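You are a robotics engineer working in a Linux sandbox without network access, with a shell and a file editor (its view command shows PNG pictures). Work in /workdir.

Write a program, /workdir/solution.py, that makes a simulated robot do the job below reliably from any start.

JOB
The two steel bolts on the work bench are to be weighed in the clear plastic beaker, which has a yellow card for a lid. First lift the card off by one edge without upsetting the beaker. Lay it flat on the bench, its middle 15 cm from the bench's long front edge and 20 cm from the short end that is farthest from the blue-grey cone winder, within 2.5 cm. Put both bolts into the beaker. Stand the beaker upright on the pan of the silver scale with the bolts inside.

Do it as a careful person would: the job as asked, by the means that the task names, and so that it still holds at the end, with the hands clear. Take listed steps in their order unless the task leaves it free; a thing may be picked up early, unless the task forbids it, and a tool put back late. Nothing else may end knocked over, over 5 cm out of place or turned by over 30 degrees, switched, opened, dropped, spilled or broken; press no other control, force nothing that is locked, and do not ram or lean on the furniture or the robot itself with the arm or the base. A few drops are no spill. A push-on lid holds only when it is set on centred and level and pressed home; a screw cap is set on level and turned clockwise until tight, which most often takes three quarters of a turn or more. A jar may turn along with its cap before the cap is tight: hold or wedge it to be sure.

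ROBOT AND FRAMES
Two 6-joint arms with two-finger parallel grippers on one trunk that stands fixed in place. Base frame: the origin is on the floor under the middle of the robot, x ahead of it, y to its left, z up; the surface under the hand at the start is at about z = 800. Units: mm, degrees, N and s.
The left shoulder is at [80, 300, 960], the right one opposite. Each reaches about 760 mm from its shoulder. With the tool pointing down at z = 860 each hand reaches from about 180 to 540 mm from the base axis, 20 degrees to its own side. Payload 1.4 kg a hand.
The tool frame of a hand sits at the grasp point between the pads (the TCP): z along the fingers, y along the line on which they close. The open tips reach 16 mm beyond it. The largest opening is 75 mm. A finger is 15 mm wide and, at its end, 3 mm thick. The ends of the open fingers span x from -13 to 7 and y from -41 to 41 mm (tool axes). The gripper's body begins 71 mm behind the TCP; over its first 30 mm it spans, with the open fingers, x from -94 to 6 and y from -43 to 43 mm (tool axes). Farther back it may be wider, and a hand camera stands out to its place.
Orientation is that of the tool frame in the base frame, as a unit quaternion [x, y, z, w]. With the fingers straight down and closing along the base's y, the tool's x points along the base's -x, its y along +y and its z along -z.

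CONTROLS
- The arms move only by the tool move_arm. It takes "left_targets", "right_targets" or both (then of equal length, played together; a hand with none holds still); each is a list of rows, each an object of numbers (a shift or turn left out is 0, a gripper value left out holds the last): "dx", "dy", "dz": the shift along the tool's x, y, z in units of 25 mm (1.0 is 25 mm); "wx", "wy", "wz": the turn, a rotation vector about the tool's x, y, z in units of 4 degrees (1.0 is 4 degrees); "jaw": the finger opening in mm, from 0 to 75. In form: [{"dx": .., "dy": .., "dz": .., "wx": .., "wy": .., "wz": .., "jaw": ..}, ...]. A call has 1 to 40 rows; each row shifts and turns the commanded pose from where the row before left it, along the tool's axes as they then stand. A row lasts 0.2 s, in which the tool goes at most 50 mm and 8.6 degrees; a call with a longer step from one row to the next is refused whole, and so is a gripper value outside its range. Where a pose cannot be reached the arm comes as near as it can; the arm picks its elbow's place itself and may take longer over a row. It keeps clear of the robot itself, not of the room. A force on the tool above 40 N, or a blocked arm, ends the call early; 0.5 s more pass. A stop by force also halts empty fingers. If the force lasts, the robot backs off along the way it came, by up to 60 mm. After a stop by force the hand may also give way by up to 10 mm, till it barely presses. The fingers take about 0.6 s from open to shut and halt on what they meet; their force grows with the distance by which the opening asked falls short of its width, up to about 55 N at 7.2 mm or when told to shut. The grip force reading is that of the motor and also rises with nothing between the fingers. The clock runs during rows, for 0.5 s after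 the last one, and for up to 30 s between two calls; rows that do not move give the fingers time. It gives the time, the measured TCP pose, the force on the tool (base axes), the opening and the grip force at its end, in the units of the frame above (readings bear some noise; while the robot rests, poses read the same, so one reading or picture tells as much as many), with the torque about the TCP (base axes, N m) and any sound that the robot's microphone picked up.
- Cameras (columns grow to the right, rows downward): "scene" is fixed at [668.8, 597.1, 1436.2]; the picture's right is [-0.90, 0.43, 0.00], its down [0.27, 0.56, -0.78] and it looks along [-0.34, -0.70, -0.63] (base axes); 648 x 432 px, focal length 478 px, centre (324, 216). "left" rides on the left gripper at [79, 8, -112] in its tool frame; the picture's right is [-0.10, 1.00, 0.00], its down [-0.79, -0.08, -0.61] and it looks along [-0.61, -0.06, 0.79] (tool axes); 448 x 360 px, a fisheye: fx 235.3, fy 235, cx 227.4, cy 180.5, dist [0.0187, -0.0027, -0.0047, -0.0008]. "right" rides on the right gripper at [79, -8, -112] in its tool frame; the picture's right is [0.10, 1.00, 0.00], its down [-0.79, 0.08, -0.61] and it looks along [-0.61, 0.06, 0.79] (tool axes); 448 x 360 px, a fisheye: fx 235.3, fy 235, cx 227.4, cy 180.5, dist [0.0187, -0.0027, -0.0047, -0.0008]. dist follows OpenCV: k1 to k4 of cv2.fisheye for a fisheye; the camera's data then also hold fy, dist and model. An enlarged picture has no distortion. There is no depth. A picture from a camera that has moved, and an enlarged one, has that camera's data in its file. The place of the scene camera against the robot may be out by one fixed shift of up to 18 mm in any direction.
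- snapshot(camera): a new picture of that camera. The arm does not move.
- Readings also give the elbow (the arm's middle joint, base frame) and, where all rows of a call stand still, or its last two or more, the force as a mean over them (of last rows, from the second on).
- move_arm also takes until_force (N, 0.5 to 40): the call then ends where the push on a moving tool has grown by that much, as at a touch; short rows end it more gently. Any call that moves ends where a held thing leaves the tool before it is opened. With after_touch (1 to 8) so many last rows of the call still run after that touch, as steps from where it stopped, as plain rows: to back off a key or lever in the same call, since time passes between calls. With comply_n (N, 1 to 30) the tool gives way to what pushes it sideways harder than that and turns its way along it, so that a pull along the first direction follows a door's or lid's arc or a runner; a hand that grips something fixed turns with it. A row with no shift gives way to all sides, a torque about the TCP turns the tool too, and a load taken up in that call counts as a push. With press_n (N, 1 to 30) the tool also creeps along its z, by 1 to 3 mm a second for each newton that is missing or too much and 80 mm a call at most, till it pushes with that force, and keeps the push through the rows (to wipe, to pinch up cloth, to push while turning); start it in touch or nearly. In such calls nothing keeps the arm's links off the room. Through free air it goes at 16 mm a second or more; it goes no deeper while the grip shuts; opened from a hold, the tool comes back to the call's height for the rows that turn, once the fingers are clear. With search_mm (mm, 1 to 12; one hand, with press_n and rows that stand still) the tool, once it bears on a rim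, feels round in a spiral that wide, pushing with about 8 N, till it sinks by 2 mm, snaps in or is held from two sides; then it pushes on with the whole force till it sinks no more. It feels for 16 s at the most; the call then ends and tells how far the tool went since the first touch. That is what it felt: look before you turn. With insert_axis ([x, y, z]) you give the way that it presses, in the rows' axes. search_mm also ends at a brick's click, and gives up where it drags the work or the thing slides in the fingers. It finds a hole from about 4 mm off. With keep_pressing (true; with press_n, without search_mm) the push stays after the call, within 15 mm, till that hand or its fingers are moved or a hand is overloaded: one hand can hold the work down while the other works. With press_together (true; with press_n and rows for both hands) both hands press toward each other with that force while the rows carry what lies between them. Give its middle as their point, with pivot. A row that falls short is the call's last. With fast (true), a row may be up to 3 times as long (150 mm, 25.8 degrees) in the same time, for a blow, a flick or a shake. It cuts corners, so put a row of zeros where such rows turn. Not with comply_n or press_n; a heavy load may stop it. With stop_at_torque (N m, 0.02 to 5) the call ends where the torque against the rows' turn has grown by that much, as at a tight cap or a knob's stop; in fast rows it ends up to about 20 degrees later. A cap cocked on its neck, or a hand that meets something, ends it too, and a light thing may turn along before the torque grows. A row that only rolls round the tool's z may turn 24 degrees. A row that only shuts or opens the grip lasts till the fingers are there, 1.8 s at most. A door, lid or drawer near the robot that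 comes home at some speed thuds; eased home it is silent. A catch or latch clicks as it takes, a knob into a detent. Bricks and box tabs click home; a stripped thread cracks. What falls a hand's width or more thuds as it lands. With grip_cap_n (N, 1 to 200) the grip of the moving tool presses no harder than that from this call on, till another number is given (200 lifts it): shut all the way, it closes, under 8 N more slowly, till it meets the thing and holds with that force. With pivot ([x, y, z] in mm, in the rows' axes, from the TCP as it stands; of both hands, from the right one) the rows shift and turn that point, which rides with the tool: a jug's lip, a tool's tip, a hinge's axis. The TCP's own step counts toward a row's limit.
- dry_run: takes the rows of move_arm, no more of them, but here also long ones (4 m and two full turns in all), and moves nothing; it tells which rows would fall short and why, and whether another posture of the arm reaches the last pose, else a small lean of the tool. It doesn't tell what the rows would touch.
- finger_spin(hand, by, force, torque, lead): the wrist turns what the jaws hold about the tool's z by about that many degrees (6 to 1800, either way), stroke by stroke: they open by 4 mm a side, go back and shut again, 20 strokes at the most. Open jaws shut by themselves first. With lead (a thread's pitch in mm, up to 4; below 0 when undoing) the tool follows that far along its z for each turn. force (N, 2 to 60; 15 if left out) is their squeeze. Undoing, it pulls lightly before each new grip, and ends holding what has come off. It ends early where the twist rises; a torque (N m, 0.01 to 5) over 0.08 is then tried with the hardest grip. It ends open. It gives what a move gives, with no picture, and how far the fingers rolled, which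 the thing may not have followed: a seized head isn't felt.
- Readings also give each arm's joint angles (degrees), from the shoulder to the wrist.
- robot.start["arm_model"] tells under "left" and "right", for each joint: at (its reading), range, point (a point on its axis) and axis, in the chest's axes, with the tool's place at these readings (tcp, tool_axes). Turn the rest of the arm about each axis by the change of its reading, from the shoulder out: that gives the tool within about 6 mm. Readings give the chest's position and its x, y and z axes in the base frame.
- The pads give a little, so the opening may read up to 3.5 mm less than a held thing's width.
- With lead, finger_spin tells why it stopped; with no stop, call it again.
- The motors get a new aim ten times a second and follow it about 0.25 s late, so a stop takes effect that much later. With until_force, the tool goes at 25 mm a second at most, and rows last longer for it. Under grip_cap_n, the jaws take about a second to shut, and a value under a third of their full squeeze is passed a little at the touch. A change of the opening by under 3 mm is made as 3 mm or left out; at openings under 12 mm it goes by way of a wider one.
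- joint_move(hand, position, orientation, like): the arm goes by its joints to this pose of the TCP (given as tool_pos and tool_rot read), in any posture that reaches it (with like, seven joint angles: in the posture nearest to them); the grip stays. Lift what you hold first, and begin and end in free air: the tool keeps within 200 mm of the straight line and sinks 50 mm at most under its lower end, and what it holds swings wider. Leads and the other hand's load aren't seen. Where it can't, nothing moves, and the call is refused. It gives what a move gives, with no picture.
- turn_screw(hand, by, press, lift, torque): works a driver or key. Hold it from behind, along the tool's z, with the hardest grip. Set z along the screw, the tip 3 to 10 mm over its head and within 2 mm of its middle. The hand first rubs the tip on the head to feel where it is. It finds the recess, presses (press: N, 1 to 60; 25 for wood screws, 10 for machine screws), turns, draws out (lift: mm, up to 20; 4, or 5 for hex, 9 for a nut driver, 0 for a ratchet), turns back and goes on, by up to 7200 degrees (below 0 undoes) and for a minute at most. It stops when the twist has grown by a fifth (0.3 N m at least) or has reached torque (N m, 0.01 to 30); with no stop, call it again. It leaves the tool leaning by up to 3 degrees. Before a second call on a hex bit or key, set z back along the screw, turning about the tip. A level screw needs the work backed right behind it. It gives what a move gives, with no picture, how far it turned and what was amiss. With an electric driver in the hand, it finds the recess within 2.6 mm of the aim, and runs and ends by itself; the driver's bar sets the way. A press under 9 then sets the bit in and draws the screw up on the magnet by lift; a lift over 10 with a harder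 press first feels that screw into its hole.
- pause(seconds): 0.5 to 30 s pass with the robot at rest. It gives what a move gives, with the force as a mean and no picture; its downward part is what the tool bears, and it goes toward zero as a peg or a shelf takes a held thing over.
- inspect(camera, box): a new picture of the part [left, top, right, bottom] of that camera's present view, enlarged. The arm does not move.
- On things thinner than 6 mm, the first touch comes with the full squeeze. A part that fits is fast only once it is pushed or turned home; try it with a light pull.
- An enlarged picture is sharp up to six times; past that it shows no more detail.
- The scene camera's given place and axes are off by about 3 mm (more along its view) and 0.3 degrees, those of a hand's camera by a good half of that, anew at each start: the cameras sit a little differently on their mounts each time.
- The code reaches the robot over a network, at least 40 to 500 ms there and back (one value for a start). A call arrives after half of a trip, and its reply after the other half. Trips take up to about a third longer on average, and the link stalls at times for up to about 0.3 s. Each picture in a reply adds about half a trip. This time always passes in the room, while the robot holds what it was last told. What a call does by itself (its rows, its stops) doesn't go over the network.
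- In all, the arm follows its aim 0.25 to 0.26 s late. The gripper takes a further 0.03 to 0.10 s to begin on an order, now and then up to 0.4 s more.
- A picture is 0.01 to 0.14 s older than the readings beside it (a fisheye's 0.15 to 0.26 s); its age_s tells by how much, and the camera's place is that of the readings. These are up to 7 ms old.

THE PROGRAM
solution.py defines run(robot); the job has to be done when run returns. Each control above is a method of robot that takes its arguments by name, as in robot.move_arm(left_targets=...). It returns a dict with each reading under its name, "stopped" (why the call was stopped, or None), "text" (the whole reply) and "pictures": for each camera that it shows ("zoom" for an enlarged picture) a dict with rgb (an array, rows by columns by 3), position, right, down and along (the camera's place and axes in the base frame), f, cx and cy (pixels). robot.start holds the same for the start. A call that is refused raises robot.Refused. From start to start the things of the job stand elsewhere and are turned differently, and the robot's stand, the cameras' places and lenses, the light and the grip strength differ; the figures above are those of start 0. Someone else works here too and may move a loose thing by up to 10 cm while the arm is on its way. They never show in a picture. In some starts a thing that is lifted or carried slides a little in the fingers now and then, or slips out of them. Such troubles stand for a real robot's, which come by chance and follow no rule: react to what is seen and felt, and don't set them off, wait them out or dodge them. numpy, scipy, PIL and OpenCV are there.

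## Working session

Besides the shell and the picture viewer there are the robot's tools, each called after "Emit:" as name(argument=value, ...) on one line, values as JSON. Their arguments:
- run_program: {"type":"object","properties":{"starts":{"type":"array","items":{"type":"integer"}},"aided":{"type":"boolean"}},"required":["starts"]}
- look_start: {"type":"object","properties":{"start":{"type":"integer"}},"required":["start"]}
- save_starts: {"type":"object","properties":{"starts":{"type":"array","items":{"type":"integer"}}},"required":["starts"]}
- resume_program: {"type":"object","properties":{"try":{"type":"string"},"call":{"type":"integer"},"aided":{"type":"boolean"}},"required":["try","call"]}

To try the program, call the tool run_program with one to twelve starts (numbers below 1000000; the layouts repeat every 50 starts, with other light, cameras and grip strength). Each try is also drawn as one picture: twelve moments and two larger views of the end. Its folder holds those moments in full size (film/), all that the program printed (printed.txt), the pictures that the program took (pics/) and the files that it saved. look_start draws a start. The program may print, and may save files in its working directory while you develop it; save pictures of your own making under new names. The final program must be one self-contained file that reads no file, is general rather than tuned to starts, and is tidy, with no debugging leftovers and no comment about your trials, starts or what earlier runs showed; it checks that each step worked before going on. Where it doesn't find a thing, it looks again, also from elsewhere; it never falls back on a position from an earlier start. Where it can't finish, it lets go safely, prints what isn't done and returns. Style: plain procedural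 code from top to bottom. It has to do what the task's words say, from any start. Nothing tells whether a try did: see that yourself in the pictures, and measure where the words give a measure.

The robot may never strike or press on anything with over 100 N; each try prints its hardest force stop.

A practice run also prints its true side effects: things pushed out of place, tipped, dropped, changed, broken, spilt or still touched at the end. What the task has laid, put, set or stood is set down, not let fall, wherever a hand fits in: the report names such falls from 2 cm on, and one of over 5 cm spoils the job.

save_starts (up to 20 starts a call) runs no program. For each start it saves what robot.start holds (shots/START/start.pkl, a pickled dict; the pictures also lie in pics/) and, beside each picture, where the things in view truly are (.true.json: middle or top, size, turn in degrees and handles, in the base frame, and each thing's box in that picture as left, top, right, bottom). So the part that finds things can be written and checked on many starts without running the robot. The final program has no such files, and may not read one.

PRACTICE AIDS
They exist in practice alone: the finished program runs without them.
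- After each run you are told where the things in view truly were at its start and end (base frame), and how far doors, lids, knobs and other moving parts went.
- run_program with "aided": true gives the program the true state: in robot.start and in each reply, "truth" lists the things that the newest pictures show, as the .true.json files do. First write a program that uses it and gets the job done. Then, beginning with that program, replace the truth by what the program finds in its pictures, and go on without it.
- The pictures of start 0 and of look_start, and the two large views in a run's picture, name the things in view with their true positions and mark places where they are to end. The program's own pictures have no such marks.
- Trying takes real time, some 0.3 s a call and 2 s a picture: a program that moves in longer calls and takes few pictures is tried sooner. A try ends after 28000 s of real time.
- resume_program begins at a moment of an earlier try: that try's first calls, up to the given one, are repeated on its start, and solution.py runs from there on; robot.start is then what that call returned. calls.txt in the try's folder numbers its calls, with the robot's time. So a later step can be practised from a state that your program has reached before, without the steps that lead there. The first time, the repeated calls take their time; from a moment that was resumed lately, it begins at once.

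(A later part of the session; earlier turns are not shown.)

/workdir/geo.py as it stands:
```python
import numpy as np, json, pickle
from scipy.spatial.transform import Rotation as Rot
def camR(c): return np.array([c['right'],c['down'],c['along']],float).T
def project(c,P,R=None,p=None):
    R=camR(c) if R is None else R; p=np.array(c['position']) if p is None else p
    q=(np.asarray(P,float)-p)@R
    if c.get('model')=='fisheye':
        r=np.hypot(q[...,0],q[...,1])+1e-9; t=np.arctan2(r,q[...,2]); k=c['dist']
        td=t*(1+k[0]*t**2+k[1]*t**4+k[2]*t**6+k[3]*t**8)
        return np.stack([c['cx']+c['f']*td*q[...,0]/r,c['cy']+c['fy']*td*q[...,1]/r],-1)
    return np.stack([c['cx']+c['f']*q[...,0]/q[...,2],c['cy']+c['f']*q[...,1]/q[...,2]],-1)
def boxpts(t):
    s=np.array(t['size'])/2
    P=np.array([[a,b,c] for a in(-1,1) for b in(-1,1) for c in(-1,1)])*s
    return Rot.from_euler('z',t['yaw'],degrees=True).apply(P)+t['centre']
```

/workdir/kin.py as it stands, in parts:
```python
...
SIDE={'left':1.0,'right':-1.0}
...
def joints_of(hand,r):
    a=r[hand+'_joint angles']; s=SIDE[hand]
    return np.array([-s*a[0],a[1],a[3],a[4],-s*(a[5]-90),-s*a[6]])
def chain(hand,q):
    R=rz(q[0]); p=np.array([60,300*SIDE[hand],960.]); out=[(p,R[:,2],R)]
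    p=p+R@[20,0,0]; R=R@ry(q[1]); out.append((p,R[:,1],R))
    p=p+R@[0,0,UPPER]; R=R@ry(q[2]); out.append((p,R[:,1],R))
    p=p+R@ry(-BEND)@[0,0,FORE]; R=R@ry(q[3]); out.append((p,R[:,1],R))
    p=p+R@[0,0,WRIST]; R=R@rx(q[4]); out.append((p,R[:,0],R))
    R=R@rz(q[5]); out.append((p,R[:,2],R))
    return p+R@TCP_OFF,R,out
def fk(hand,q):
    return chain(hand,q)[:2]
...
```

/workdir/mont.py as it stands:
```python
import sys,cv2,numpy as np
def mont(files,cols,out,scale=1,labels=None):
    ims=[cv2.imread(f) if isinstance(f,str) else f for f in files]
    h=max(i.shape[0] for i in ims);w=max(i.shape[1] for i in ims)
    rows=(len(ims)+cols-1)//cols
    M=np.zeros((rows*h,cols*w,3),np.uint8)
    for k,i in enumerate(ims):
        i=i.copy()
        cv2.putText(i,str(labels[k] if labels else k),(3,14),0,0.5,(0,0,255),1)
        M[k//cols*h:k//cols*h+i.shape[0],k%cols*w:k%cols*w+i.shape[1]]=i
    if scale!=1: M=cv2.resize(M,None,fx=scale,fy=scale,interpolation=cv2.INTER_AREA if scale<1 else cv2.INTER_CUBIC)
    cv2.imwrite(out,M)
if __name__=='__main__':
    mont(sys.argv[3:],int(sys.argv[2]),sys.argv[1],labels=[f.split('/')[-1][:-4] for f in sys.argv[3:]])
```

Emit:
run_program(starts=[0,19,29], aided=true)

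```text
start 0: the program ran to its end; ended at 241 s after 140 calls; force stops 0; side effects: none; picture: runs/005_start0/film.png
truly, at the start (base frame, mm): batch record card middle [489.0, -50.0, 886.0], turned 129.0 degrees; work bench top top [570.0, 350.0, 800.0], turned -90.0 degrees; steel bolt middle [479.0, 27.0, 813.0], turned -116.0 degrees; measuring beaker middle [489.0, -50.0, 843.0], turned 129.0 degrees; steel bolt middle [391.0, -37.0, 813.0], turned 98.0 degrees; bench scale pan top [558.0, 200.0, 818.0], turned -90.0 degrees; bench scale tare button middle [454.0, 145.0, 819.0], slid to -0.0 (shut 0.0, open 2.0); bench scale middle [540.0, 200.0, 809.0], turned -90.0 degrees; quilt swatch middle [710.0, 210.0, 808.0]; thickness gauge needle middle [726.0, 397.0, 935.0], turned to 298.8 degrees (shut -5.0, open 305.0); gauge plunger middle [760.0, 400.0, 983.0], slid to 49.8 (shut 0.0, open 50.0); nearly empty cone middle [710.0, 590.0, 884.0], turned 50.0 degrees
truly, at the end (base frame, mm): batch record card middle [489.0, -50.0, 886.0], turned 129.0 degrees; work bench top top [570.0, 350.0, 800.0], turned -90.0 degrees; steel bolt middle [479.0, 27.0, 813.0], turned -116.0 degrees; measuring beaker middle [489.0, -50.0, 843.0], turned 129.0 degrees; steel bolt middle [391.0, -37.0, 813.0], turned 98.0 degrees; bench scale pan top [558.0, 200.0, 818.0], turned -90.0 degrees; bench scale tare button middle [454.0, 145.0, 819.0], slid to -0.0 (shut 0.0, open 2.0); bench scale middle [540.0, 200.0, 809.0], turned -90.0 degrees
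truly, parts that move: bench scale tare button slides from 0 (shut) to 2 (open) mm: -0 at the start, -0 to -0 on the way, -0 at the end; thickness gauge needle turns from -5 (shut) to 305 (open) degrees: 298.8 at the start, 298.8 to 298.8 on the way, 298.8 at the end; gauge plunger slides from 0 (shut) to 50 (open) mm: 49.8 at the start, 49.8 to 49.8 on the way, 49.8 at the end; print button slides from 0 (shut) to 5 (open) mm: -0 at the start, -0 to -0 on the way, -0 at the end
 0.1 -0.4  0.1 -0.   0.4 -0.4] [ 0.1 -0.4 -0.1  0.2  0.4 -0.4] [-0.1 -0.8  2.7] [-8.4, -2.4, -3.0]
right [34.8 19.2 91.3 20.6 14.7 52. ] [-0.2  0.9 -0.5  0.6 -0.2 -0.5] [-0.2  0.9 -0.5  0.6 -0.2 -0.5] [ 0.5 -0.6 -5.9] [4.0, 2.3, 1.1]
right [  20.6    2.8  128.5  -12.9  -42.8 -105.3] [ 0.2  0.7 -0.9  1.3  0.4  0.1] [ 0.2  0.7 -0.9  1.3  0.4  0.1] [ 1.3  1.  -3.6] [2.9, 1.2, -0.1]
right [ 26.3  17.4  89.2  30.8  -3.2 -66.1] [-0.3 -0.3  0.4 -0.5 -0.5 -0.5] [-0.3 -0.3  0.4 -0.5 -0.4 -0.3] [ 0.5 -1.5  0.8] [-2.2, -1.0, -0.9]
right [17.5 24.6 84.8 44.5  2.3 92.2] [ 0.  -0.6  0.6 -0.5 -0.1 -0.5] [ 0.  -0.6  0.6 -0.5 -0.1 -0.5] [-1.3  0.6  2.1] [-4.6, -0.9, -1.2]
right [37.5 42.7 48.8 64.7 -3.9 -2.9] [-0.1 -0.3 -0.  -0.   0.4  0.3] [-0.1 -0.3 -0.  -0.   0.4  0.3] [ 1.3 -1.6  2.7] [-1.4, -2.0, 0.3]
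right [ 41.3  17.   78.3  78.8  -0.9 -81.5] [-0.3  1.1 -1.   0.  -0.4  0.2] [-0.3  1.1 -1.   0.  -0.4  0.2] [ 3.5  1.7 -2.3] [3.9, 2.6, 1.6]
right [ 22.4  -2.7 120.9  24.6   2.8  65.5] [ 0.2  0.8 -0.8  0.6 -0.2 -0.4] [ 0.1  0.8 -0.6  0.5 -0.2 -0.4] [ 0.   1.4 -2.3] [2.8, 1.2, 1.2]
right [ 45.5   1.4 113.2   7.9  15.4 -67.4] [-0.3 -0.3  0.2  0.7 -0.4  0.3] [-0.3 -0.3  0.2  0.7 -0.4  0.3] [-1.5 -2.4 -1.6] [-1.6, -3.0, -1.1]
right [ 18.9  36.1  52.7  65.5  -7.6 -24.3] [ 0.2 -0.2 -0.  -0.2  0.3 -0.4] [ 0.  -0.2 -0.1 -0.2  0.3 -0.4] [ 0.9 -0.6  2.1] [-2.4, -0.6, -0.1]
right [ 29.6  41.7  55.2  55.6  16.5 104.2] [-0.4 -0.4 -0.3  0.8 -0.5 -0.6] [-0.4 -0.4 -0.3  0.8 -0.5 -0.6] [-1.1 -2.6  3.7] [-3.5, -2.4, 0.1]
right [ 18.   17.5  97.6  20.6 -28.2 -93.2] [ 0.1  0.9 -0.4  0.4  0.3  0.1] [ 0.2  0.9 -0.4  0.4  0.3  0.1] [ 0.5  0.7 -6. ] [2.7, 0.2, -0.5]
right [  4.6  36.1  61.2  64.9 -59.2 -20.1] [ 0.1 -0.3  0.  -0.2  0.5 -0.3] [ 0.1 -0.3 -0.1 -0.1  0.5 -0.3] [ 0.4 -0.6  1.3] [-6.2, 0.7, -2.2]
right [ 16.8  35.7  60.2  58.9 -40.9 -28.5] [-0.3  0.6 -0.3  0.4 -0.4 -0.1] [-0.2  0.6 -0.2  0.4 -0.4 -0.1] [ 0.5 -1.4 -3. ] [0.6, 0.3, -0.6]
right [ 29.3  17.2 112.8  -6.   13.5 103.9] [-0.1  0.7 -0.5  0.8 -0.2 -0.4] [-0.1  0.7 -0.5  0.8 -0.2 -0.4] [ 1.1 -0.7 -5.7] [4.6, 2.2, -0.5]
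right [15.4 33.  66.3 63.2 -5.  70.1] [ 0.1 -0.7  0.4 -0.1  0.5  0. ] [ 0.1 -0.7  0.4 -0.1  0.5  0. ] [-1.4 -0.6  2.6] [-6.4, -0.4, -1.4]
right [ 29.3  -0.9 116.8  22.2 -13.9 -77.7] [-0.3  0.9 -0.9  0.8  0.2  0.3] [-0.3  0.9 -0.9  0.8  0.2  0.3] [ 2.6 -1.8 -2.2] [2.9, 1.3, 1.6]
right [17.6 35.9 57.9 81.2  1.6 32.2] [ 0.2 -0.4  0.2 -0.2 -0.1 -0.3] [ 0.1 -0.4  0.2 -0.2 -0.2 -0.4] [-0.4  1.2  2.1] [-3.5, -0.8, -2.0]

start 19: the program ran to its end; ended at 251 s after 140 calls; force stops 0; side effects: none; picture: runs/005_start19/film.png
truly, at the start (base frame, mm): batch record card middle [459.0, -3.0, 886.0], turned 161.0 degrees; work bench top top [520.0, 350.0, 800.0], turned -90.0 degrees; steel bolt middle [346.0, 32.0, 813.0], turned -158.0 degrees; measuring beaker middle [459.0, -3.0, 843.0], turned 161.0 degrees; steel bolt middle [431.0, 77.0, 813.0], turned 19.0 degrees; bench scale pan top [508.0, 200.0, 818.0], turned -90.0 degrees; bench scale middle [490.0, 200.0, 809.0], turned -90.0 degrees; bench scale tare button middle [404.0, 145.0, 819.0], slid to -0.0 (shut 0.0, open 2.0); quilt swatch middle [660.0, 210.0, 808.0]; thickness gauge needle middle [676.0, 397.0, 935.0], turned to 298.8 degrees (shut -5.0, open 305.0); gauge plunger middle [710.0, 400.0, 983.0], slid to 49.8 (shut 0.0, open 50.0); nearly empty cone middle [660.0, 590.0, 884.0], turned 50.0 degrees
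truly, at the end (base frame, mm): batch record card middle [459.0, -3.0, 886.0], turned 161.0 degrees; work bench top top [520.0, 350.0, 800.0], turned -90.0 degrees; steel bolt middle [346.0, 32.0, 813.0], turned -158.0 degrees; measuring beaker middle [459.0, -3.0, 843.0], turned 161.0 degrees; steel bolt middle [431.0, 77.0, 813.0], turned 19.0 degrees; bench scale pan top [508.0, 200.0, 818.0], turned -90.0 degrees; bench scale tare button middle [404.0, 145.0, 819.0], slid to -0.0 (shut 0.0, open 2.0); bench scale middle [490.0, 200.0, 809.0], turned -90.0 degrees; quilt swatch middle [660.0, 210.0, 808.0]; gauge plunger middle [710.0, 400.0, 983.0], slid to 49.8 (shut 0.0, open 50.0)
truly, parts that move: bench scale tare button slides from 0 (shut) to 2 (open) mm: -0 at the start, -0 to -0 on the way, -0 at the end; thickness gauge needle turns from -5 (shut) to 305 (open) degrees: 298.8 at the start, 298.8 to 298.8 on the way, 298.8 at the end; gauge plunger slides from 0 (shut) to 50 (open) mm: 49.8 at the start, 49.8 to 49.8 on the way, 49.8 at the end; print button slides from 0 (shut) to 5 (open) mm: -0 at the start, -0 to -0 on the way, -0 at the end
5] [ 0.3  0.5 -0.3  0.6  0.7 -0.4] [ 0.3  0.5 -0.2  0.6  0.7 -0.4] [ 1.2  1.8 -4.7] [4.0, 1.6, -0.5]
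right [ 34.2  -1.7 110.   21.6   3.7 -21.9] [-0.3  0.6  0.7 -0.5 -0.4  0.2] [-0.3  0.6  0.7 -0.5 -0.5  0.2] [ 0.1 -0.5 -7.5] [0.6, -0.3, -2.5]
right [ 35.2  13.4  98.3  27.7  18.8 -39.7] [-0.4 -0.4  0.3 -0.1 -0.5  0.1] [-0.4 -0.4  0.3 -0.1 -0.5  0.1] [ 0.1 -1.7  1.5] [-3.6, -3.0, -1.5]
right [27.4 26.8 77.3 64.3  5.1 26.3] [ 0.1 -0.4  0.4 -0.3  0.4 -0.5] [ 0.1 -0.5  0.4 -0.3  0.5 -0.5] [-0.6 -0.7  1. ] [-4.5, -2.3, -2.3]
right [33.6 43.5 49.9 71.4 22.1  7.1] [-0.3 -0.8  0.8 -0.5 -0.4  0.2] [-0.2 -0.8  0.8 -0.5 -0.4  0.3] [-0.3 -0.7  2.4] [-5.8, -5.5, -3.1]
right [ 59.1  16.1  89.4  56.6  45.7 102.1] [-0.3  0.4  0.1  0.1 -0.5 -0.2] [-0.3  0.4  0.1  0.1 -0.5 -0.2] [-0.3 -0.8 -4.7] [1.6, 4.0, 0.8]
right [ 64.4   7.6 107.3  20.   40.5  -8.1] [-0.3  0.6 -0.4  0.6  0.3  0.7] [-0.2  0.5 -0.3  0.6  0.3  0.7] [ 1.4 -1.4 -2.6] [1.8, 3.4, 1.4]
right [ 27.5  40.6  52.9  53.5 -40.5  18.8] [-0.  -0.8  0.5 -0.3  0.6 -0.6] [-0.  -0.6  0.4 -0.1  0.5 -0.6] [ 0.6 -1.9  2.5] [-6.6, -1.0, -1.3]
right [42.4 20.8 88.8 23.1 20.4 57.4] [-0.3  1.  -0.8  0.8 -0.7 -0.3] [-0.3  0.9 -0.7  0.8 -0.7 -0.3] [ 1.  -0.2 -5.8] [3.9, 4.1, 0.8]
right [ 30.6   1.4 131.  -17.6 -33.8 -99.6] [ 0.1  0.7 -0.5  0.5  0.2  0. ] [ 0.1  0.7 -0.5  0.5  0.2  0. ] [ 1.4  1.2 -3.2] [2.8, 2.2, 0.4]
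right [ 34.3  16.9  89.8  30.6   2.2 -60.2] [-0.1 -0.6  0.5 -0.4 -0.1 -0.1] [-0.1 -0.6  0.4 -0.4 -0.1 -0.1] [-0.6 -0.1  2.7] [-3.4, -1.9, -0.7]
right [25.2 22.3 88.1 44.1  5.6 99.2] [ 0.1 -0.6  0.3 -0.1 -0.4 -0.6] [ 0.1 -0.6  0.3 -0.1 -0.4 -0.6] [-2.7  1.3  2.7] [-3.9, -1.8, -0.7]
right [44.1 45.7 43.5 66.7 -1.2  3.2] [-0.2 -0.9  1.3 -0.8  0.3  0.2] [-0.2 -0.8  1.1 -0.6  0.3  0.2] [ 1.1 -2.6  2.2] [-4.9, -4.3, -2.4]
right [ 50.   20.   74.3  79.7  -0.1 -72.9] [-0.3  0.7 -0.4 -0.1 -0.3  0.6] [-0.3  0.7 -0.3 -0.1 -0.3  0.6] [ 1.5  1.2 -2.7] [2.0, 1.0, 1.5]
right [ 33.2  -3.6 121.5  25.8   9.3  74.2] [ 0.1  0.5 -0.1  0.  -0.1 -0.5] [-0.   0.5 -0.1 -0.1 -0.2 -0.5] [ 0.1  0.4 -2.5] [2.6, 1.8, 0.8]
right [ 54.3   5.2 108.8  10.3  22.8 -62.2] [-0.3 -0.5  0.8  0.3 -0.4  0.4] [-0.3 -0.5  0.8  0.3 -0.4  0.4] [-1.2 -4.4 -3.4] [-0.6, -3.8, -0.9]
right [ 25.9  32.7  58.2  62.6  -4.5 -17.9] [-0.  -1.1  1.8 -1.2  0.4 -0.6] [-0.  -1.1  1.8 -1.2  0.4 -0.6] [-0.5 -2.2  0.9] [-5.3, -2.2, -3.2]
right [ 36.2  42.6  53.4  58.5  19.5 110.4] [-0.2 -1.1  1.1 -0.6 -0.4 -0.3] [-0.2 -1.   1.1 -0.6 -0.4 -0.3] [-0.9 -1.9  3.8] [-3.8, -3.9, -1.2]

start 29: the program ran to its end; ended at 267 s after 140 calls; force stops 0; side effects: none; picture: runs/005_start29/film.png
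truly, at the start (base frame, mm): batch record card middle [496.0, 96.0, 886.0], turned -33.0 degrees; work bench top top [520.0, 400.0, 800.0], turned -90.0 degrees; steel bolt middle [418.0, 28.0, 813.0], turned -126.0 degrees; measuring beaker middle [496.0, 96.0, 843.0], turned -33.0 degrees; steel bolt middle [522.0, 5.0, 813.0], turned 126.0 degrees; bench scale pan top [508.0, 250.0, 818.0], turned -90.0 degrees; bench scale tare button middle [404.0, 195.0, 819.0], slid to -0.0 (shut 0.0, open 2.0); bench scale middle [490.0, 250.0, 809.0], turned -90.0 degrees; quilt swatch middle [660.0, 260.0, 808.0]; thickness gauge needle middle [676.0, 447.0, 935.0], turned to 298.8 degrees (shut -5.0, open 305.0); gauge plunger middle [710.0, 450.0, 983.0], slid to 49.8 (shut 0.0, open 50.0); nearly empty cone middle [660.0, 640.0, 884.0], turned 50.0 degrees
truly, at the end (base frame, mm): batch record card middle [496.0, 96.0, 886.0], turned -33.0 degrees; work bench top top [520.0, 400.0, 800.0], turned -90.0 degrees; steel bolt middle [418.0, 28.0, 813.0], turned -126.0 degrees; measuring beaker middle [496.0, 96.0, 843.0], turned -33.0 degrees; steel bolt middle [522.0, 5.0, 813.0], turned 126.0 degrees; bench scale pan top [508.0, 250.0, 818.0], turned -90.0 degrees; bench scale tare button middle [404.0, 195.0, 819.0], slid to -0.0 (shut 0.0, open 2.0); bench scale middle [490.0, 250.0, 809.0], turned -90.0 degrees; thickness gauge needle middle [676.0, 447.0, 935.0], turned to 298.8 degrees (shut -5.0, open 305.0); quilt swatch middle [660.0, 260.0, 808.0]
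truly, parts that move: bench scale tare button slides from 0 (shut) to 2 (open) mm: -0 at the start, -0 to -0 on the way, -0 at the end; thickness gauge needle turns from -5 (shut) to 305 (open) degrees: 298.8 at the start, 298.8 to 298.8 on the way, 298.8 at the end; gauge plunger slides from 0 (shut) to 50 (open) mm: 49.8 at the start, 49.8 to 49.8 on the way, 49.8 at the end; printer lid turns from 0 (shut) to 105 (open) degrees: -0 at the start, -0 to -0 on the way, -0 at the end; print button slides from 0 (shut) to 5 (open) mm: -0 at the start, -0 to -0 on the way, -0 at the end
4.7  46.4 105.4] [-0.4 -1.1  1.5 -0.9 -0.7 -0.3] [-0.4 -1.1  1.5 -0.9 -0.7 -0.3] [-0.  -2.2  1.6] [-2.1, -6.4, -2.0]
right [65.6 31.1 75.4 29.  41.4 -7. ] [-0.2  0.7 -0.   0.3  0.6  0.3] [-0.2  0.7 -0.   0.3  0.6  0.3] [ 1.5 -2.5 -5.7] [1.3, 4.0, -0.1]
right [47.8 47.3 46.5 40.4 24.3 61.3] [ 0.3 -1.3  1.4 -0.5  0.5 -0.1] [ 0.3 -1.3  1.4 -0.5  0.3 -0.1] [-3.5 -0.4  5.3] [-3.1, -2.5, -1.0]
right [ 40.1  19.2 110.1 -16.7 -25.2 -95.2] [ 0.2  0.7 -0.5  0.7  0.2  0.1] [ 0.2  0.8 -0.5  0.7  0.2  0.1] [ 0.   1.6 -5.8] [3.8, 3.3, 0.0]
right [ 41.4  40.   55.1  42.6   7.1 -54.9] [-0.3 -0.3 -0.1  0.2 -0.4 -0.3] [-0.3 -0.4 -0.1  0.2 -0.4 -0.3] [ 0.9 -2.3  4.2] [-4.9, -5.5, -2.1]
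right [ 33.9  43.6  54.5  57.3   9.4 107.2] [ 0.3 -0.6 -0.1 -0.1 -0.3 -0.5] [ 0.3 -0.6 -0.  -0.1 -0.3 -0.5] [-1.7  3.   6.8] [-2.9, -1.5, 0.3]
right [42.7 16.1 99.3 30.  14.8 82. ] [-0.4  0.7 -0.1  0.  -0.6  0.2] [-0.4  0.6  0.2 -0.1 -0.5 -0. ] [ 0.6 -1.5 -5.2] [3.9, 2.3, 1.3]
right [ 57.8  28.   79.   18.2  25.7 -60. ] [-0.1 -0.8  0.9  0.3 -0.3  0. ] [-0.1 -0.7  0.8  0.3 -0.3  0. ] [-1.8 -3.4 -0.1] [-2.1, -5.0, -1.3]
right [ 34.9  33.   76.3  21.8 -15.8 -80.7] [ 0.3 -1.   0.8 -0.8  0.6  0.5] [ 0.3 -1.   0.8 -0.8  0.6  0.5] [-1.5 -0.1  5.6] [-2.9, -1.7, -0.4]
right [ 21.9  40.6  56.9  42.9 -50.7   6.3] [ 0.2 -0.3 -0.1  0.   0.2 -0.4] [ 0.2 -0.3 -0.1  0.   0.2 -0.4] [-0.6  1.4  2.6] [-5.9, -1.4, -2.4]
right [ 47.   19.6  93.2  23.6  -1.9 -64.6] [-0.1  1.  -0.8  0.6 -0.4  0.2] [-0.1  1.1 -0.8  0.6 -0.4  0.2] [ 0.2  1.6 -5.6] [4.6, 3.3, 1.1]
right [39.5 45.6 40.4 79.4 12.6 94.7] [ 0.2 -0.2 -0.6  0.3 -0.5 -0.5] [ 0.1 -0.1 -0.6  0.3 -0.5 -0.5] [-2.   2.2  3.6] [-0.2, 1.2, 0.2]
right [47.6 45.2 46.  43.9 21.8 85. ] [-0.   0.3 -0.   0.9 -0.2  0.5] [-0.   0.3 -0.   0.8 -0.2  0.4] [-1.2 -1.5 -4.4] [-1.1, -2.5, -1.3]
right [46.3 17.5 91.5 23.5 10.8 13.5] [ 0.3  0.7 -0.2  0.3  0.4  0.1] [ 0.3  0.7 -0.2  0.3  0.4  0.1] [-0.7  0.7 -5.2] [2.2, 2.9, 1.2]
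right [ 29.2  43.4  45.7  44.5 -29.8 -71. ] [ 0.4 -0.8  0.6 -0.5  0.6  0.3] [ 0.4 -0.8  0.5 -0.5  0.6  0.3] [-2.2  1.8  5.7] [-8.6, -3.2, -3.1]
right [ 46.8   9.5 119.1 -28.1  11.5 -58.7] [-0.3  0.5  0.2  0.2 -0.4 -0.1] [-0.3  0.5  0.2  0.2 -0.4 -0.1] [ 0.7 -0.6 -6.4] [2.8, 2.0, -0.1]
right [ 35.5  36.9  60.4  37.1   8.4 106.3] [ 0.2 -0.6  0.5 -0.4  0.  -0.4] [ 0.1 -0.6  0.5 -0.3  0.  -0.4] [-2.1  0.1  3.7] [-4.8, -2.6, -2.0]
right [38.8 38.8 60.7 47.2 18.1  2.2] [-0.3 -0.2 -1.   0.3 -0.3  0.1] [-0.2 -0.1 -1.   0.3 -0.3  0.1] [2.1 1.  6.7] [-1.4, -2.2, 0.1]
```

```bash
cd /workdir; ls runs/005_start0 runs/005_start0/pics | head -20; python3 mont.py v/a.png 4 $(ls runs/005_start0/pics/*_left.png | sed -n 2,7p) $(ls runs/005_start0/pics/*_right.png | sed -n 2,7p)
```

```text
runs/005_start0:
calls.txt
film
film.png
log.pkl
pics
printed.txt
solution.py

runs/005_start0/pics:
000_left.json
000_left.png
000_right.json
000_right.png
000_scene.json
000_scene.png
003_scene.json
003_scene.png
004_zoom.json
004_zoom.png
```

View /workdir/v/a.png

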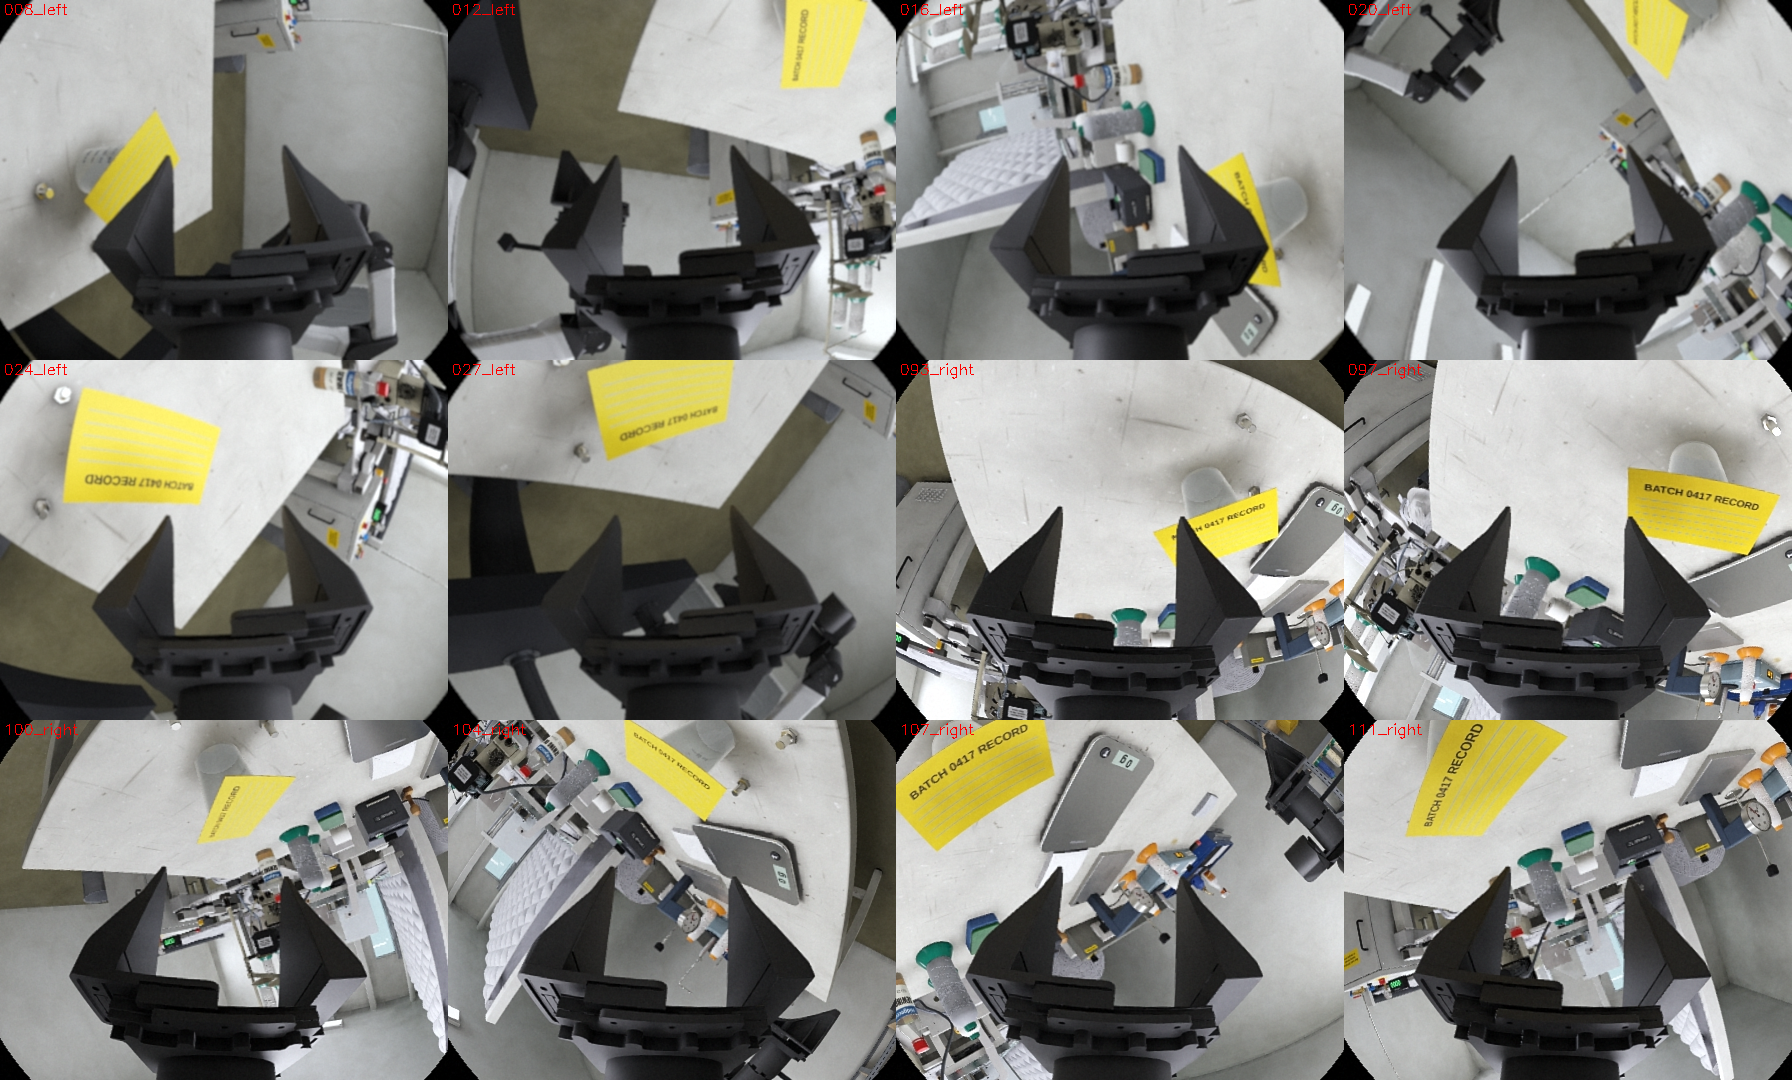

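```bash
cd /workdir; cat >> geo.py <<'E'
import cv2
from scipy import ndimage as ndi
def rays_cam(c,uv):
    uv=np.asarray(uv,float)
    x=(uv[...,0]-c['cx'])/c['f']; y=(uv[...,1]-c['cy'])/c.get('fy',c['f'])
    if c.get('model')=='fisheye':
        td=np.hypot(x,y)+1e-9; t=td.copy(); k=c['dist']
        for _ in range(6): t=td/(1+k[0]*t**2+k[1]*t**4+k[2]*t**6+k[3]*t**8)
        return np.stack([x/td*np.sin(t),y/td*np.sin(t),np.cos(t)],-1)
    v=np.stack([x,y,np.ones_like(x)],-1); return v/np.linalg.norm(v,axis=-1,keepdims=True)
def yellow_outline(c,near=None):
    rgb=c['rgb'].astype(np.float32); Y=np.minimum(rgb[...,0],rgb[...,1])-rgb[...,2]
    m=(Y>70)&(rgb[...,1]>0.75*rgb[...,0])
    n,lab,st,cen=cv2.connectedComponentsWithStats(m.astype(np.uint8))
    if n<2: return None
    k=1+np.argmax(st[1:,4]); 
    if st[k,4]<300: return None
    lev=np.median(Y[lab==k]); reg=ndi.binary_fill_holes(cv2.morphologyEx((lab==k).astype(np.uint8),cv2.MORPH_CLOSE,np.ones((5,5))))
    out=ndi.binary_dilation(reg,iterations=6)&~ndi.binary_dilation(reg,iterations=4); bg=np.median(Y[out])
    Y2=np.where(ndi.binary_erosion(reg,iterations=2),lev,Y)*ndi.binary_dilation(reg,iterations=3)
    up=cv2.resize(Y2.astype(np.float32),None,fx=4,fy=4,interpolation=cv2.INTER_LINEAR)
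    cs,_=cv2.findContours((up>(lev+bg)/2).astype(np.uint8),cv2.RETR_EXTERNAL,cv2.CHAIN_APPROX_NONE)
    uv=(max(cs,key=len)[::6,0]+0.5)/4-0.5
    dark=cv2.erode(rgb.max(-1),np.ones((9,9)))
    h,w=Y.shape; ij=np.round(uv).astype(int).clip(0,[w-1,h-1])
    ok=(uv[:,0]>3)&(uv[:,0]<w-4)&(uv[:,1]>3)&(uv[:,1]<h-4)&(dark[ij[:,1],ij[:,0]]>75)
    return uv[ok]
def rect_dist(P,cen,yaw,half):
    a=np.radians(yaw); d=P[:,:2]-cen[:2]; l=np.stack([d[:,0]*np.cos(a)+d[:,1]*np.sin(a),-d[:,0]*np.sin(a)+d[:,1]*np.cos(a)],-1)
    return (np.abs(l)-half).max(1)
def hit(p,D,z): return p+D*((z-p[2])/D[...,2])[...,None]
E
cat > e2.py <<'E'
from geo import *
from kin import *
import sys
from scipy.optimize import least_squares
np.set_printoptions(precision=1,suppress=True,linewidth=200)
def bench_edges(c,R,p,corner,rad):
    g=cv2.GaussianBlur(c['rgb'].astype(np.float32).mean(-1),(0,0),0.6); h,w=g.shape; out=[]
    for ax,L in((0,1100),(1,500)):
        s=np.arange(15,L,10.); P=np.tile(np.r_[corner,800.],(len(s),1)); P[:,1-ax]+=s; N=P.copy(); N[:,ax]+=2; Tn=P.copy(); Tn[:,1-ax]+=1
        u=project(c,P,R,p); t=project(c,Tn,R,p)-u; n=np.stack([-t[:,1],t[:,0]],-1); n/=np.linalg.norm(n,axis=1,keepdims=True); n*=np.sign(((project(c,N,R,p)-u)*n).sum(1))[:,None]
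        k=np.arange(-rad-4,rad+4.1,0.5); U=u[:,None]+k[None,:,None]*n[:,None]
        ok=(U[...,0]>2).all(1)&(U[...,0]<w-3).all(1)&(U[...,1]>2).all(1)&(U[...,1]<h-3).all(1)&(np.linalg.norm(U-[c['cx'],c['cy']],axis=-1)<235).all(1)&(p[ax]>corner[ax]+10)
        V=ndi.map_coordinates(g,[U[...,1],U[...,0]],order=1); D=np.gradient(V,axis=1)
        for i in np.where(ok)[0]:
            j=8+np.argmax(D[i,8:-8]); lo,hi=V[i,j-7],V[i,j+7]
            if hi>150 and 55<lo<hi-45 and V[i,j+7:].min()>hi-30:
                d=D[i,j-4:j+5].clip(0); out.append((ax,*(u[i]+n[i]*(d@k[j-4:j+5])/d.sum())))
    return np.array(out).reshape(-1,3)
ALL=[]
for run in sys.argv[1:]:
    log,T=pickle.load(open(run+'/log.pkl','rb'))
    card=[t for t in T if 'card' in t['name']][0]; b=[t for t in T if 'bench top' in t['name']][0]['top']; corner=np.array([b[0]-230,b[1]-750.])
    c=log[1][1]['pictures']['zoom']; uv=yellow_outline(c); D=rays_cam(c,uv)@camR(c).T
    r=least_squares(lambda x:rect_dist(hit(c['position'],D,x[2]),x[:3],x[3],[63.5,38]),np.r_[card['centre'],card['yaw']],loss='soft_l1',f_scale=.3)
    print(run,'scene card',r.x,card['centre'],card['yaw'],'rms %.2f'%np.std(r.fun))
    C=np.array(card['centre'])+[0,0,.5]; yaw=r.x[3]
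    for h,pic,r2,q in log[2:]:
        c=pic['pictures'][h]; uv=yellow_outline(c)
        if uv is None: continue
        D=rays_cam(c,uv); p0,R0=np.array(c['position']),camR(c); tp=np.array(r2[h+'_tool_pos']); E=np.zeros((0,3))
        def pose(x):
            M=Rot.from_rotvec(np.radians(x[:3])).as_matrix(); return M@R0,tp+x[3:]+M@(p0-tp)
        def res(x):
            R,p=pose(x); P=hit(p,D@R.T,C[2]); a=rect_dist(P,C,yaw,[63.5,38])*235/np.linalg.norm(P-p,axis=1)*np.abs(D@R[2])**.5
            De=rays_cam(c,E[:,1:])@R.T; ax=E[:,0].astype(int); dd=np.r_[corner,800]-p
            nn=np.array([np.cross(dd,[0,1,0]),np.cross(dd,[1,0,0])]); nn/=np.linalg.norm(nn,axis=1,keepdims=True)
            return np.r_[a,(De*nn[ax]).sum(1)*235,x[:3]/3,x[3:]/8]
        x=np.zeros(6); x=least_squares(res,x,loss='soft_l1',f_scale=2).x
        for rad in(14,5,3):
            E=bench_edges(c,*pose(x),corner,rad); r=least_squares(res,x,loss='cauchy',f_scale=.7); x=r.x
        cov=np.sqrt(np.diag(np.linalg.inv(r.jac.T@r.jac)))
        qq=joints_of(h,r2)
        ALL.append(dict(run=run,h=h,q=qq,qc=q,x=x,info=r.jac.T@r.jac,F=r2[h+'_ft_force']))
        if run==sys.argv[1]: print(h[0],qq.round(0),x,'sd',cov[:3].max().round(1),cov[3:].max().round(1),len(uv),len(E),'%.2f'%np.median(np.abs(r.fun)))
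pickle.dump(ALL,open('cal.pkl','wb'))
E
python3 e2.py runs/005_start0 runs/005_start19 runs/005_start29
```

```text
runs/005_start0 scene card [481.8 -49.4 892.6 128.8] [489.0, -50.0, 886.0] 129.0 rms 0.07
l [-29.  17. 117. -22.  30. 106.] [ 0.5  0.3  0.2  1.8  9.1 -0.3] sd 0.1 0.7 110 74 0.13
l [-50.  31.  61.  54.  13.   8.] [ 0.9 -0.5  0.   0.8  9.3 -2.9] sd 0.2 0.8 149 49 0.07
l [ -52.   32.   94.  -12.  -37. -111.] [ 0.2  1.6 -0.1 -2.5  1.6 -4.5] sd 1.9 4.0 119 0 0.10
l [-10.  40.  65.  39.  73.  -5.] [ 0.4 -0.1  0.4 -1.7  4.1 -6.1] sd 0.3 0.9 104 41 0.10
l [-52.  34.  77.  25. -16.  67.] [ 0.9  0.3 -0.3  0.4  7.7 -0.3] sd 0.1 0.2 307 66 0.14
l [-39.  22.  86.  42.  26.  96.] [ 0.5  0.2 -0.2  3.7  5.8 -0.4] sd 0.1 0.4 194 80 0.16
l [-49.  22.  88.  21. -18. -92.] [ 1.3 -0.  -0.4 -6.1  2.9 -5. ] sd 0.5 1.2 124 5 0.12
l [-57.  25.  92.  15. -50.  34.] [ 1.1 -0.2 -0.1 -4.   6.2 -0.9] sd 0.2 0.6 143 20 0.08
l [-34.  41.  56.  41.  16.  78.] [ 0.6  0.1 -0.1  1.2  7.5 -0.5] sd 0.2 0.5 229 69 0.14
l [-33.  46.  46.  47.  12.  48.] [ 0.6  0.1 -0.3 -1.4  7.2 -1.5] sd 0.1 0.4 233 71 0.13
l [-34.   8. 119. -18.   7. -84.] [ 1.2  0.1  0.2 -6.4  3.2 -6.3] sd 0.3 0.9 189 14 0.10
l [-50.  42.  45.  75.   1.  48.] [ 0.6  0.1 -0.1  3.2  6.9  2.1] sd 0.1 0.4 175 82 0.14
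l [-29.  18. 100.  -0.  21. -76.] [ 1.   0.4 -0.1 -6.8  2.7 -4.6] sd 0.4 0.8 229 22 0.14
l [-44.  36.  65.  62.  20. -20.] [ 0.9 -0.7  0.6  0.8  6.8 -1.7] sd 0.7 2.1 60 32 0.07
l [-34.  30.  66.  45.  17.  67.] [ 0.6  0.2 -0.2  0.6  7.3 -1. ] sd 0.1 0.5 214 79 0.15
l [-52.  12. 114.  -3. -46.  39.] [ 1.2 -0.1  0.  -4.8  5.9 -1.1] sd 0.6 1.5 87 16 0.08
l [-46.  36.  65.  36.  -0.  57.] [ 0.7  0.2 -0.4 -0.4  7.2 -0.4] sd 0.1 0.3 246 67 0.13
l [-41.  39.  57.  44.  18.  86.] [ 0.7  0.2 -0.1  3.   6.7 -0.2] sd 0.1 0.3 285 79 0.13
l [-28.  16. 100.   6.  19. -40.] [ 0.9  0.3 -0.1 -6.9  4.8 -5. ] sd 0.3 0.6 170 29 0.14
l [-62.  29. 101. -22. -59.  62.] [ 1.3 -0.2 -0.  -3.6  6.2 -1.9] sd 0.2 0.7 195 15 0.12
l [-46.  13.  94.  24.  -4. -28.] [ 1.1 -0.1 -0.2 -5.2  5.7 -5.3] sd 0.2 0.7 161 48 0.09
l [-44.  27.  77.  33.  13. -46.] [ 1.1 -0.2 -0.2 -5.6  5.8 -3.2] sd 0.2 0.7 163 45 0.11
r [20. 28. 76. 64.  3. 18.] [-0.   1.7  3.2 -2.3 -3.  -3.1] sd 0.2 0.8 102 32 0.07
r [27. 43. 51. 68. 20.  0.] [-1.   2.6  2.9 -1.1 -5.1 -6. ] sd 0.2 0.3 214 20 0.11
r [51. 10. 99. 47. 42. 91.] [ -3.6   2.4   2.5   1.3  -4.8 -11.4] sd 0.2 0.8 163 45 0.12
r [ 56.   2. 114.  15.  35. -15.] [ -4.3   1.    2.6   4.   -4.3 -10.7] sd 0.6 2.1 151 0 0.08
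r [ 21.  46.  42.  64. -43.  11.] [ 0.3 -0.8  2.6 -0.9 -3.6 -4.4] sd 0.3 0.6 199 39 0.07
r [35. 20. 91. 21. 14. 52.] [ -3.1   0.6   3.   -0.9  -4.6 -11.9] sd 0.2 0.3 208 21 0.09
r [  21.    4.  128.  -12.  -42. -105.] [-2.  -0.6  2.7  2.4  0.1 -7.8] sd 0.2 0.4 205 60 0.13
r [ 26.  17.  90.  30.  -4. -66.] [-2.4  1.2  3.5  2.5 -3.3 -8.2] sd 0.3 0.7 173 28 0.10
r [18. 24. 85. 44.  2. 92.] [-1.2  1.4  3.4 -3.3  0.9 -4.9] sd 0.1 0.3 193 54 0.08
r [37. 42. 49. 65. -4. -3.] [-1.2  1.2  3.3  0.3 -6.8 -7. ] sd 0.1 0.3 303 66 0.10
r [ 41.  18.  77.  79.  -1. -81.] [-0.7  2.4  3.1  1.4 -4.4 -3.8] sd 0.3 0.7 191 32 0.09
r [ 22.  -2. 120.  25.   3.  65.] [-2.   1.   3.3 -3.1  0.  -7.3] sd 0.2 0.5 186 27 0.08
r [ 45.   1. 113.   9.  15. -67.] [-3.8  0.8  3.   4.5 -3.1 -9.9] sd 0.2 0.6 241 46 0.08
r [ 19.  36.  53.  65.  -7. -25.] [-0.7  1.3  3.6 -0.9 -2.4 -5.8] sd 0.2 0.8 171 73 0.10
r [ 29.  41.  55.  56.  16. 104.] [-2.2  2.   3.2 -1.1 -2.9 -9.3] sd 0.2 0.5 232 41 0.10
r [ 18.  18.  97.  21. -28. -93.] [-1.6  0.3  3.5  1.3 -0.3 -7.8] sd 0.3 0.6 131 61 0.08
r [  5.  36.  61.  65. -59. -20.] [ 0.9 -1.4  2.1  0.5 -0.5 -2.2] sd 0.3 1.0 165 44 0.10
r [ 17.  36.  60.  59. -41. -29.] [ 0.4 -0.4  2.7  0.7 -3.9 -5.1] sd 0.2 0.4 226 68 0.12
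r [ 29.  18. 112.  -5.  13. 104.] [ -3.5   0.9   2.8   0.3  -2.  -11.3] sd 0.2 0.3 192 19 0.10
r [16. 32. 67. 63. -4. 70.] [-0.5  1.2  3.3 -3.3 -0.  -3.2] sd 0.2 0.4 198 45 0.14
r [ 29.   0. 116.  23. -14. -77.] [-2.1  0.6  3.3  1.8 -4.1 -7.1] sd 0.2 0.4 198 81 0.10
r [18. 36. 58. 81.  1. 32.] [ 0.4  1.7  3.2 -3.1 -0.4 -1.9] sd 0.2 0.6 158 42 0.07
runs/005_start19 scene card [469.   -0.2 895.3 160.9] [459.0, -3.0, 886.0] 161.0 rms 0.07
runs/005_start29 scene card [508.  102.  891.1 -32.8] [496.0, 96.0, 886.0] -33.0 rms 0.06
```

```bash
cd /workdir; cat > e3.py <<'E'
from geo import *
from kin import *
from scipy.optimize import least_squares
np.set_printoptions(precision=2,suppress=True,linewidth=200)
A=pickle.load(open('cal.pkl','rb'))
CAM={'left':np.array([79,8,-112.]),'right':np.array([79,-8,-112.])}
def grav(h,q):
    p,R,J=chain(h,q)
    ms=[(1.2,1,(J[1][0]+J[2][0])/2),(1.0,2,(J[2][0]+J[3][0])/2),(0.45,3,(J[3][0]+J[4][0])/2),(0.4,4,J[4][0]+J[4][2]@[0,0,20]),(0.6,5,p+R@[-40,0,-90])]
    return np.array([sum(np.cross(c-J[i][0],[0,0,-9.81*m])@J[i][1] for m,k,c in ms if k>=i)/1000 for i in range(6)])
def pred(a,x,mode):
    h,q=a['h'],a['q']; t=grav(h,q)
    d=x[:6].copy()
    if mode>=1: d[1:]+=x[12:17]*t[1:]
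    if mode>=2: d[1:]+=x[17:22]*np.tanh(t[1:]/0.05)
    if mode>=3: d+=x[22:28]*np.sign(q-a['qc'])
    p0,R0=fk(h,q); p,R=fk(h,q+d)
    M=R@Rot.from_rotvec(np.radians(x[6:9])).as_matrix()@R0.T
    cam=p+R@(CAM[h]+x[9:12]); tp=cam-M@R0@CAM[h]
    return np.r_[np.degrees(Rot.from_matrix(M).as_rotvec()),tp-p0]
if __name__=='__main__':
  for run in sorted({a['run'] for a in A}):
    for h in SIDE:
        B=[a for a in A if a['run']==run and a['h']==h]
        for a in B: a['L']=np.linalg.cholesky(np.linalg.inv(np.linalg.inv(a['info'])+np.diag([.05**2]*3+[.3**2]*3))).T
        for mode in(0,1,2,3):
            pri=np.r_[[3]*6,[.2]*3,[1.5]*3,[1]*5,[1]*5,[.5]*6]
            r=least_squares(lambda x:np.r_[np.concatenate([a['L']@(pred(a,x,mode)-a['x']) for a in B]),x/pri],np.zeros(28),loss='soft_l1')
            E=np.array([pred(a,r.x,mode)-a['x'] for a in B])
            print(run[-7:],h[0],mode,'cost %.0f'%r.cost,'mad',np.median(np.abs(E),0),'off',r.x[:6],*( ['cam',r.x[6:12]] if mode==1 else []),*(['k',r.x[12:17]] if mode>0 else []),*(['b',r.x[17:22]] if mode==2 else []),*(['s',r.x[22:]] if mode>2 else []))
E
python3 e3.py
```

```text
_start0 l 0 cost 102 mad [0.07 0.2  0.16 0.66 0.72 0.45] off [ 0.11  0.14  0.17  0.5  -0.18  0.61]
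_start0 l 1 cost 92 mad [0.06 0.12 0.17 0.54 0.53 0.45] off [ 0.1   0.03 -0.42  0.25 -0.19  0.62] cam [-0.12 -0.14 -0.03  4.1   1.23 -3.46] k [-0.    0.12  0.33  0.58  0.54]
_start0 l 2 cost 91 mad [0.07 0.11 0.14 0.51 0.56 0.48] off [ 0.09  0.07 -0.42  0.27 -0.2   0.65] k [-0.01  0.12  0.31  0.64  0.  ] b [ 0.01 -0.05  0.03 -0.03  0.27]
_start0 l 3 cost 61 mad [0.06 0.11 0.08 0.45 0.42 0.49] off [ 0.15  0.11 -0.35  0.2  -0.09  0.62] k [ 0.01  0.08  0.3   0.55 -0.01] s [ 0.12  0.03 -0.01  0.    0.01  0.04]
_start0 r 0 cost 235 mad [0.33 0.14 0.2  1.31 1.14 1.29] off [-0.83  0.92 -0.51  1.39 -1.48 -3.85]
_start0 r 1 cost 167 mad [0.3  0.17 0.17 0.55 1.42 0.65] off [-0.77  1.68 -1.77  1.38 -1.37 -3.83] cam [-0.27 -0.19 -0.04  1.72  0.86  0.62] k [-0.06  0.16  0.32 -0.84  0.35]
_start0 r 2 cost 161 mad [0.36 0.16 0.16 0.52 1.46 0.64] off [-0.75  1.58 -1.97  1.48 -1.4  -3.78] k [-0.06  0.23  0.21 -0.22  0.02] b [ 0.16 -0.19 -0.1  -0.21  0.37]
_start0 r 3 cost 119 mad [0.23 0.16 0.25 0.46 0.86 0.4 ] off [-0.68  1.68 -2.56  1.72 -1.33 -3.79] k [-0.05  0.31  0.06 -0.47  0.01] s [ 0.17  0.06 -0.02  0.01  0.04  0.04]
start19 l 0 cost 443 mad [0.25 0.31 0.6  1.34 2.48 2.7 ] off [ 1.29  1.86 -1.69  3.82 -0.61 -1.14]
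start19 l 1 cost 355 mad [0.34 0.42 0.64 1.05 2.39 1.14] off [ 1.26  2.46 -3.09  3.78 -0.56 -1.18] cam [ 0.35 -0.43 -0.02  3.21  0.49  7.61] k [-0.1   0.16  1.15  1.71 -0.26]
start19 l 2 cost 351 mad [0.32 0.33 0.53 0.97 2.4  1.16] off [ 1.28  2.4  -3.46  3.49 -0.51 -1.21] k [-0.11  0.28  0.93  2.29 -0.01] b [ 0.21 -0.26  0.3  -0.23 -0.23]
start19 l 3 cost 284 mad [0.33 0.35 0.59 1.28 2.12 0.5 ] off [ 1.35  2.75 -3.19  3.37 -0.42 -0.99] k [-0.1   0.21  0.63  1.46 -0.04] s [ 0.24  0.1  -0.08 -0.18 -0.01  0.32]
start19 r 0 cost 290 mad [0.35 0.36 0.17 1.74 0.81 1.65] off [ 0.3   1.33 -1.14  1.45  1.86 -1.58]
start19 r 1 cost 175 mad [0.25 0.24 0.14 1.28 1.09 0.59] off [ 0.28  2.57 -2.56  1.64  1.73 -1.57] cam [-0.13 -0.2   0.03  0.47 -1.59 -0.18] k [-0.11  0.12  0.68 -0.56  0.39]
start19 r 2 cost 173 mad [0.29 0.22 0.15 1.36 1.08 0.64] off [ 0.27  2.37 -2.1   1.56  1.71 -1.55] k [-0.12  0.07  0.73 -0.4   0.02] b [ 0.21 -0.19  0.11 -0.02  0.34]
start19 r 3 cost 142 mad [0.18 0.19 0.12 1.18 0.96 0.5 ] off [ 0.36  2.32 -2.32  1.72  1.78 -1.6 ] k [-0.1   0.09  0.58  0.08  0.02] s [0.13 0.05 0.   0.09 0.14 0.  ]
start29 l 0 cost 257 mad [0.11 0.18 0.17 0.92 1.6  1.  ] off [ 0.09  1.2  -1.25  1.95 -0.85  0.59]
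start29 l 1 cost 171 mad [0.2  0.25 0.19 0.68 1.29 0.57] off [ 0.01  1.83 -3.64  2.   -0.96  0.49] cam [ 0.11 -0.08 -0.    2.26  0.15 -0.81] k [-0.09  0.4   0.34 -0.21  0.45]
start29 l 2 cost 163 mad [0.18 0.23 0.16 0.64 1.03 0.55] off [-0.02  1.8  -3.19  1.8  -0.99  0.53] k [-0.09  0.35  0.29  1.18  0.02] b [ 0.17 -0.25  0.24 -0.28  0.51]
start29 l 3 cost 112 mad [0.19 0.19 0.16 0.54 0.75 0.32] off [ 0.13  1.99 -2.52  1.79 -0.86  0.48] k [-0.08  0.18  0.36  0.19  0.02] s [ 0.24  0.04  0.01  0.02  0.15 -0.1 ]
start29 r 0 cost 311 mad [0.43 0.26 0.24 2.17 1.39 1.4 ] off [-0.37  1.3  -0.96  2.09 -0.   -3.28]
start29 r 1 cost 224 mad [0.36 0.26 0.21 1.44 1.72 0.74] off [-0.38  2.75 -0.48  1.56 -0.17 -3.29] cam [ 0.04 -0.29 -0.04  2.48  0.63  3.66] k [-0.1  -0.23  1.17 -1.04  0.25]
start29 r 2 cost 224 mad [0.37 0.25 0.22 1.41 1.67 0.65] off [-0.38  2.49 -0.28  1.39 -0.17 -3.29] k [-0.1  -0.25  1.19 -0.98  0.01] b [ 0.22 -0.03  0.14 -0.01  0.21]
start29 r 3 cost 178 mad [0.34 0.19 0.23 1.04 1.13 0.97] off [-0.42  3.   -2.    1.82 -0.13 -3.28] k [-0.1   0.    0.64 -0.64  0.02] s [ 0.2   0.07  0.01  0.02  0.06 -0.08]
```

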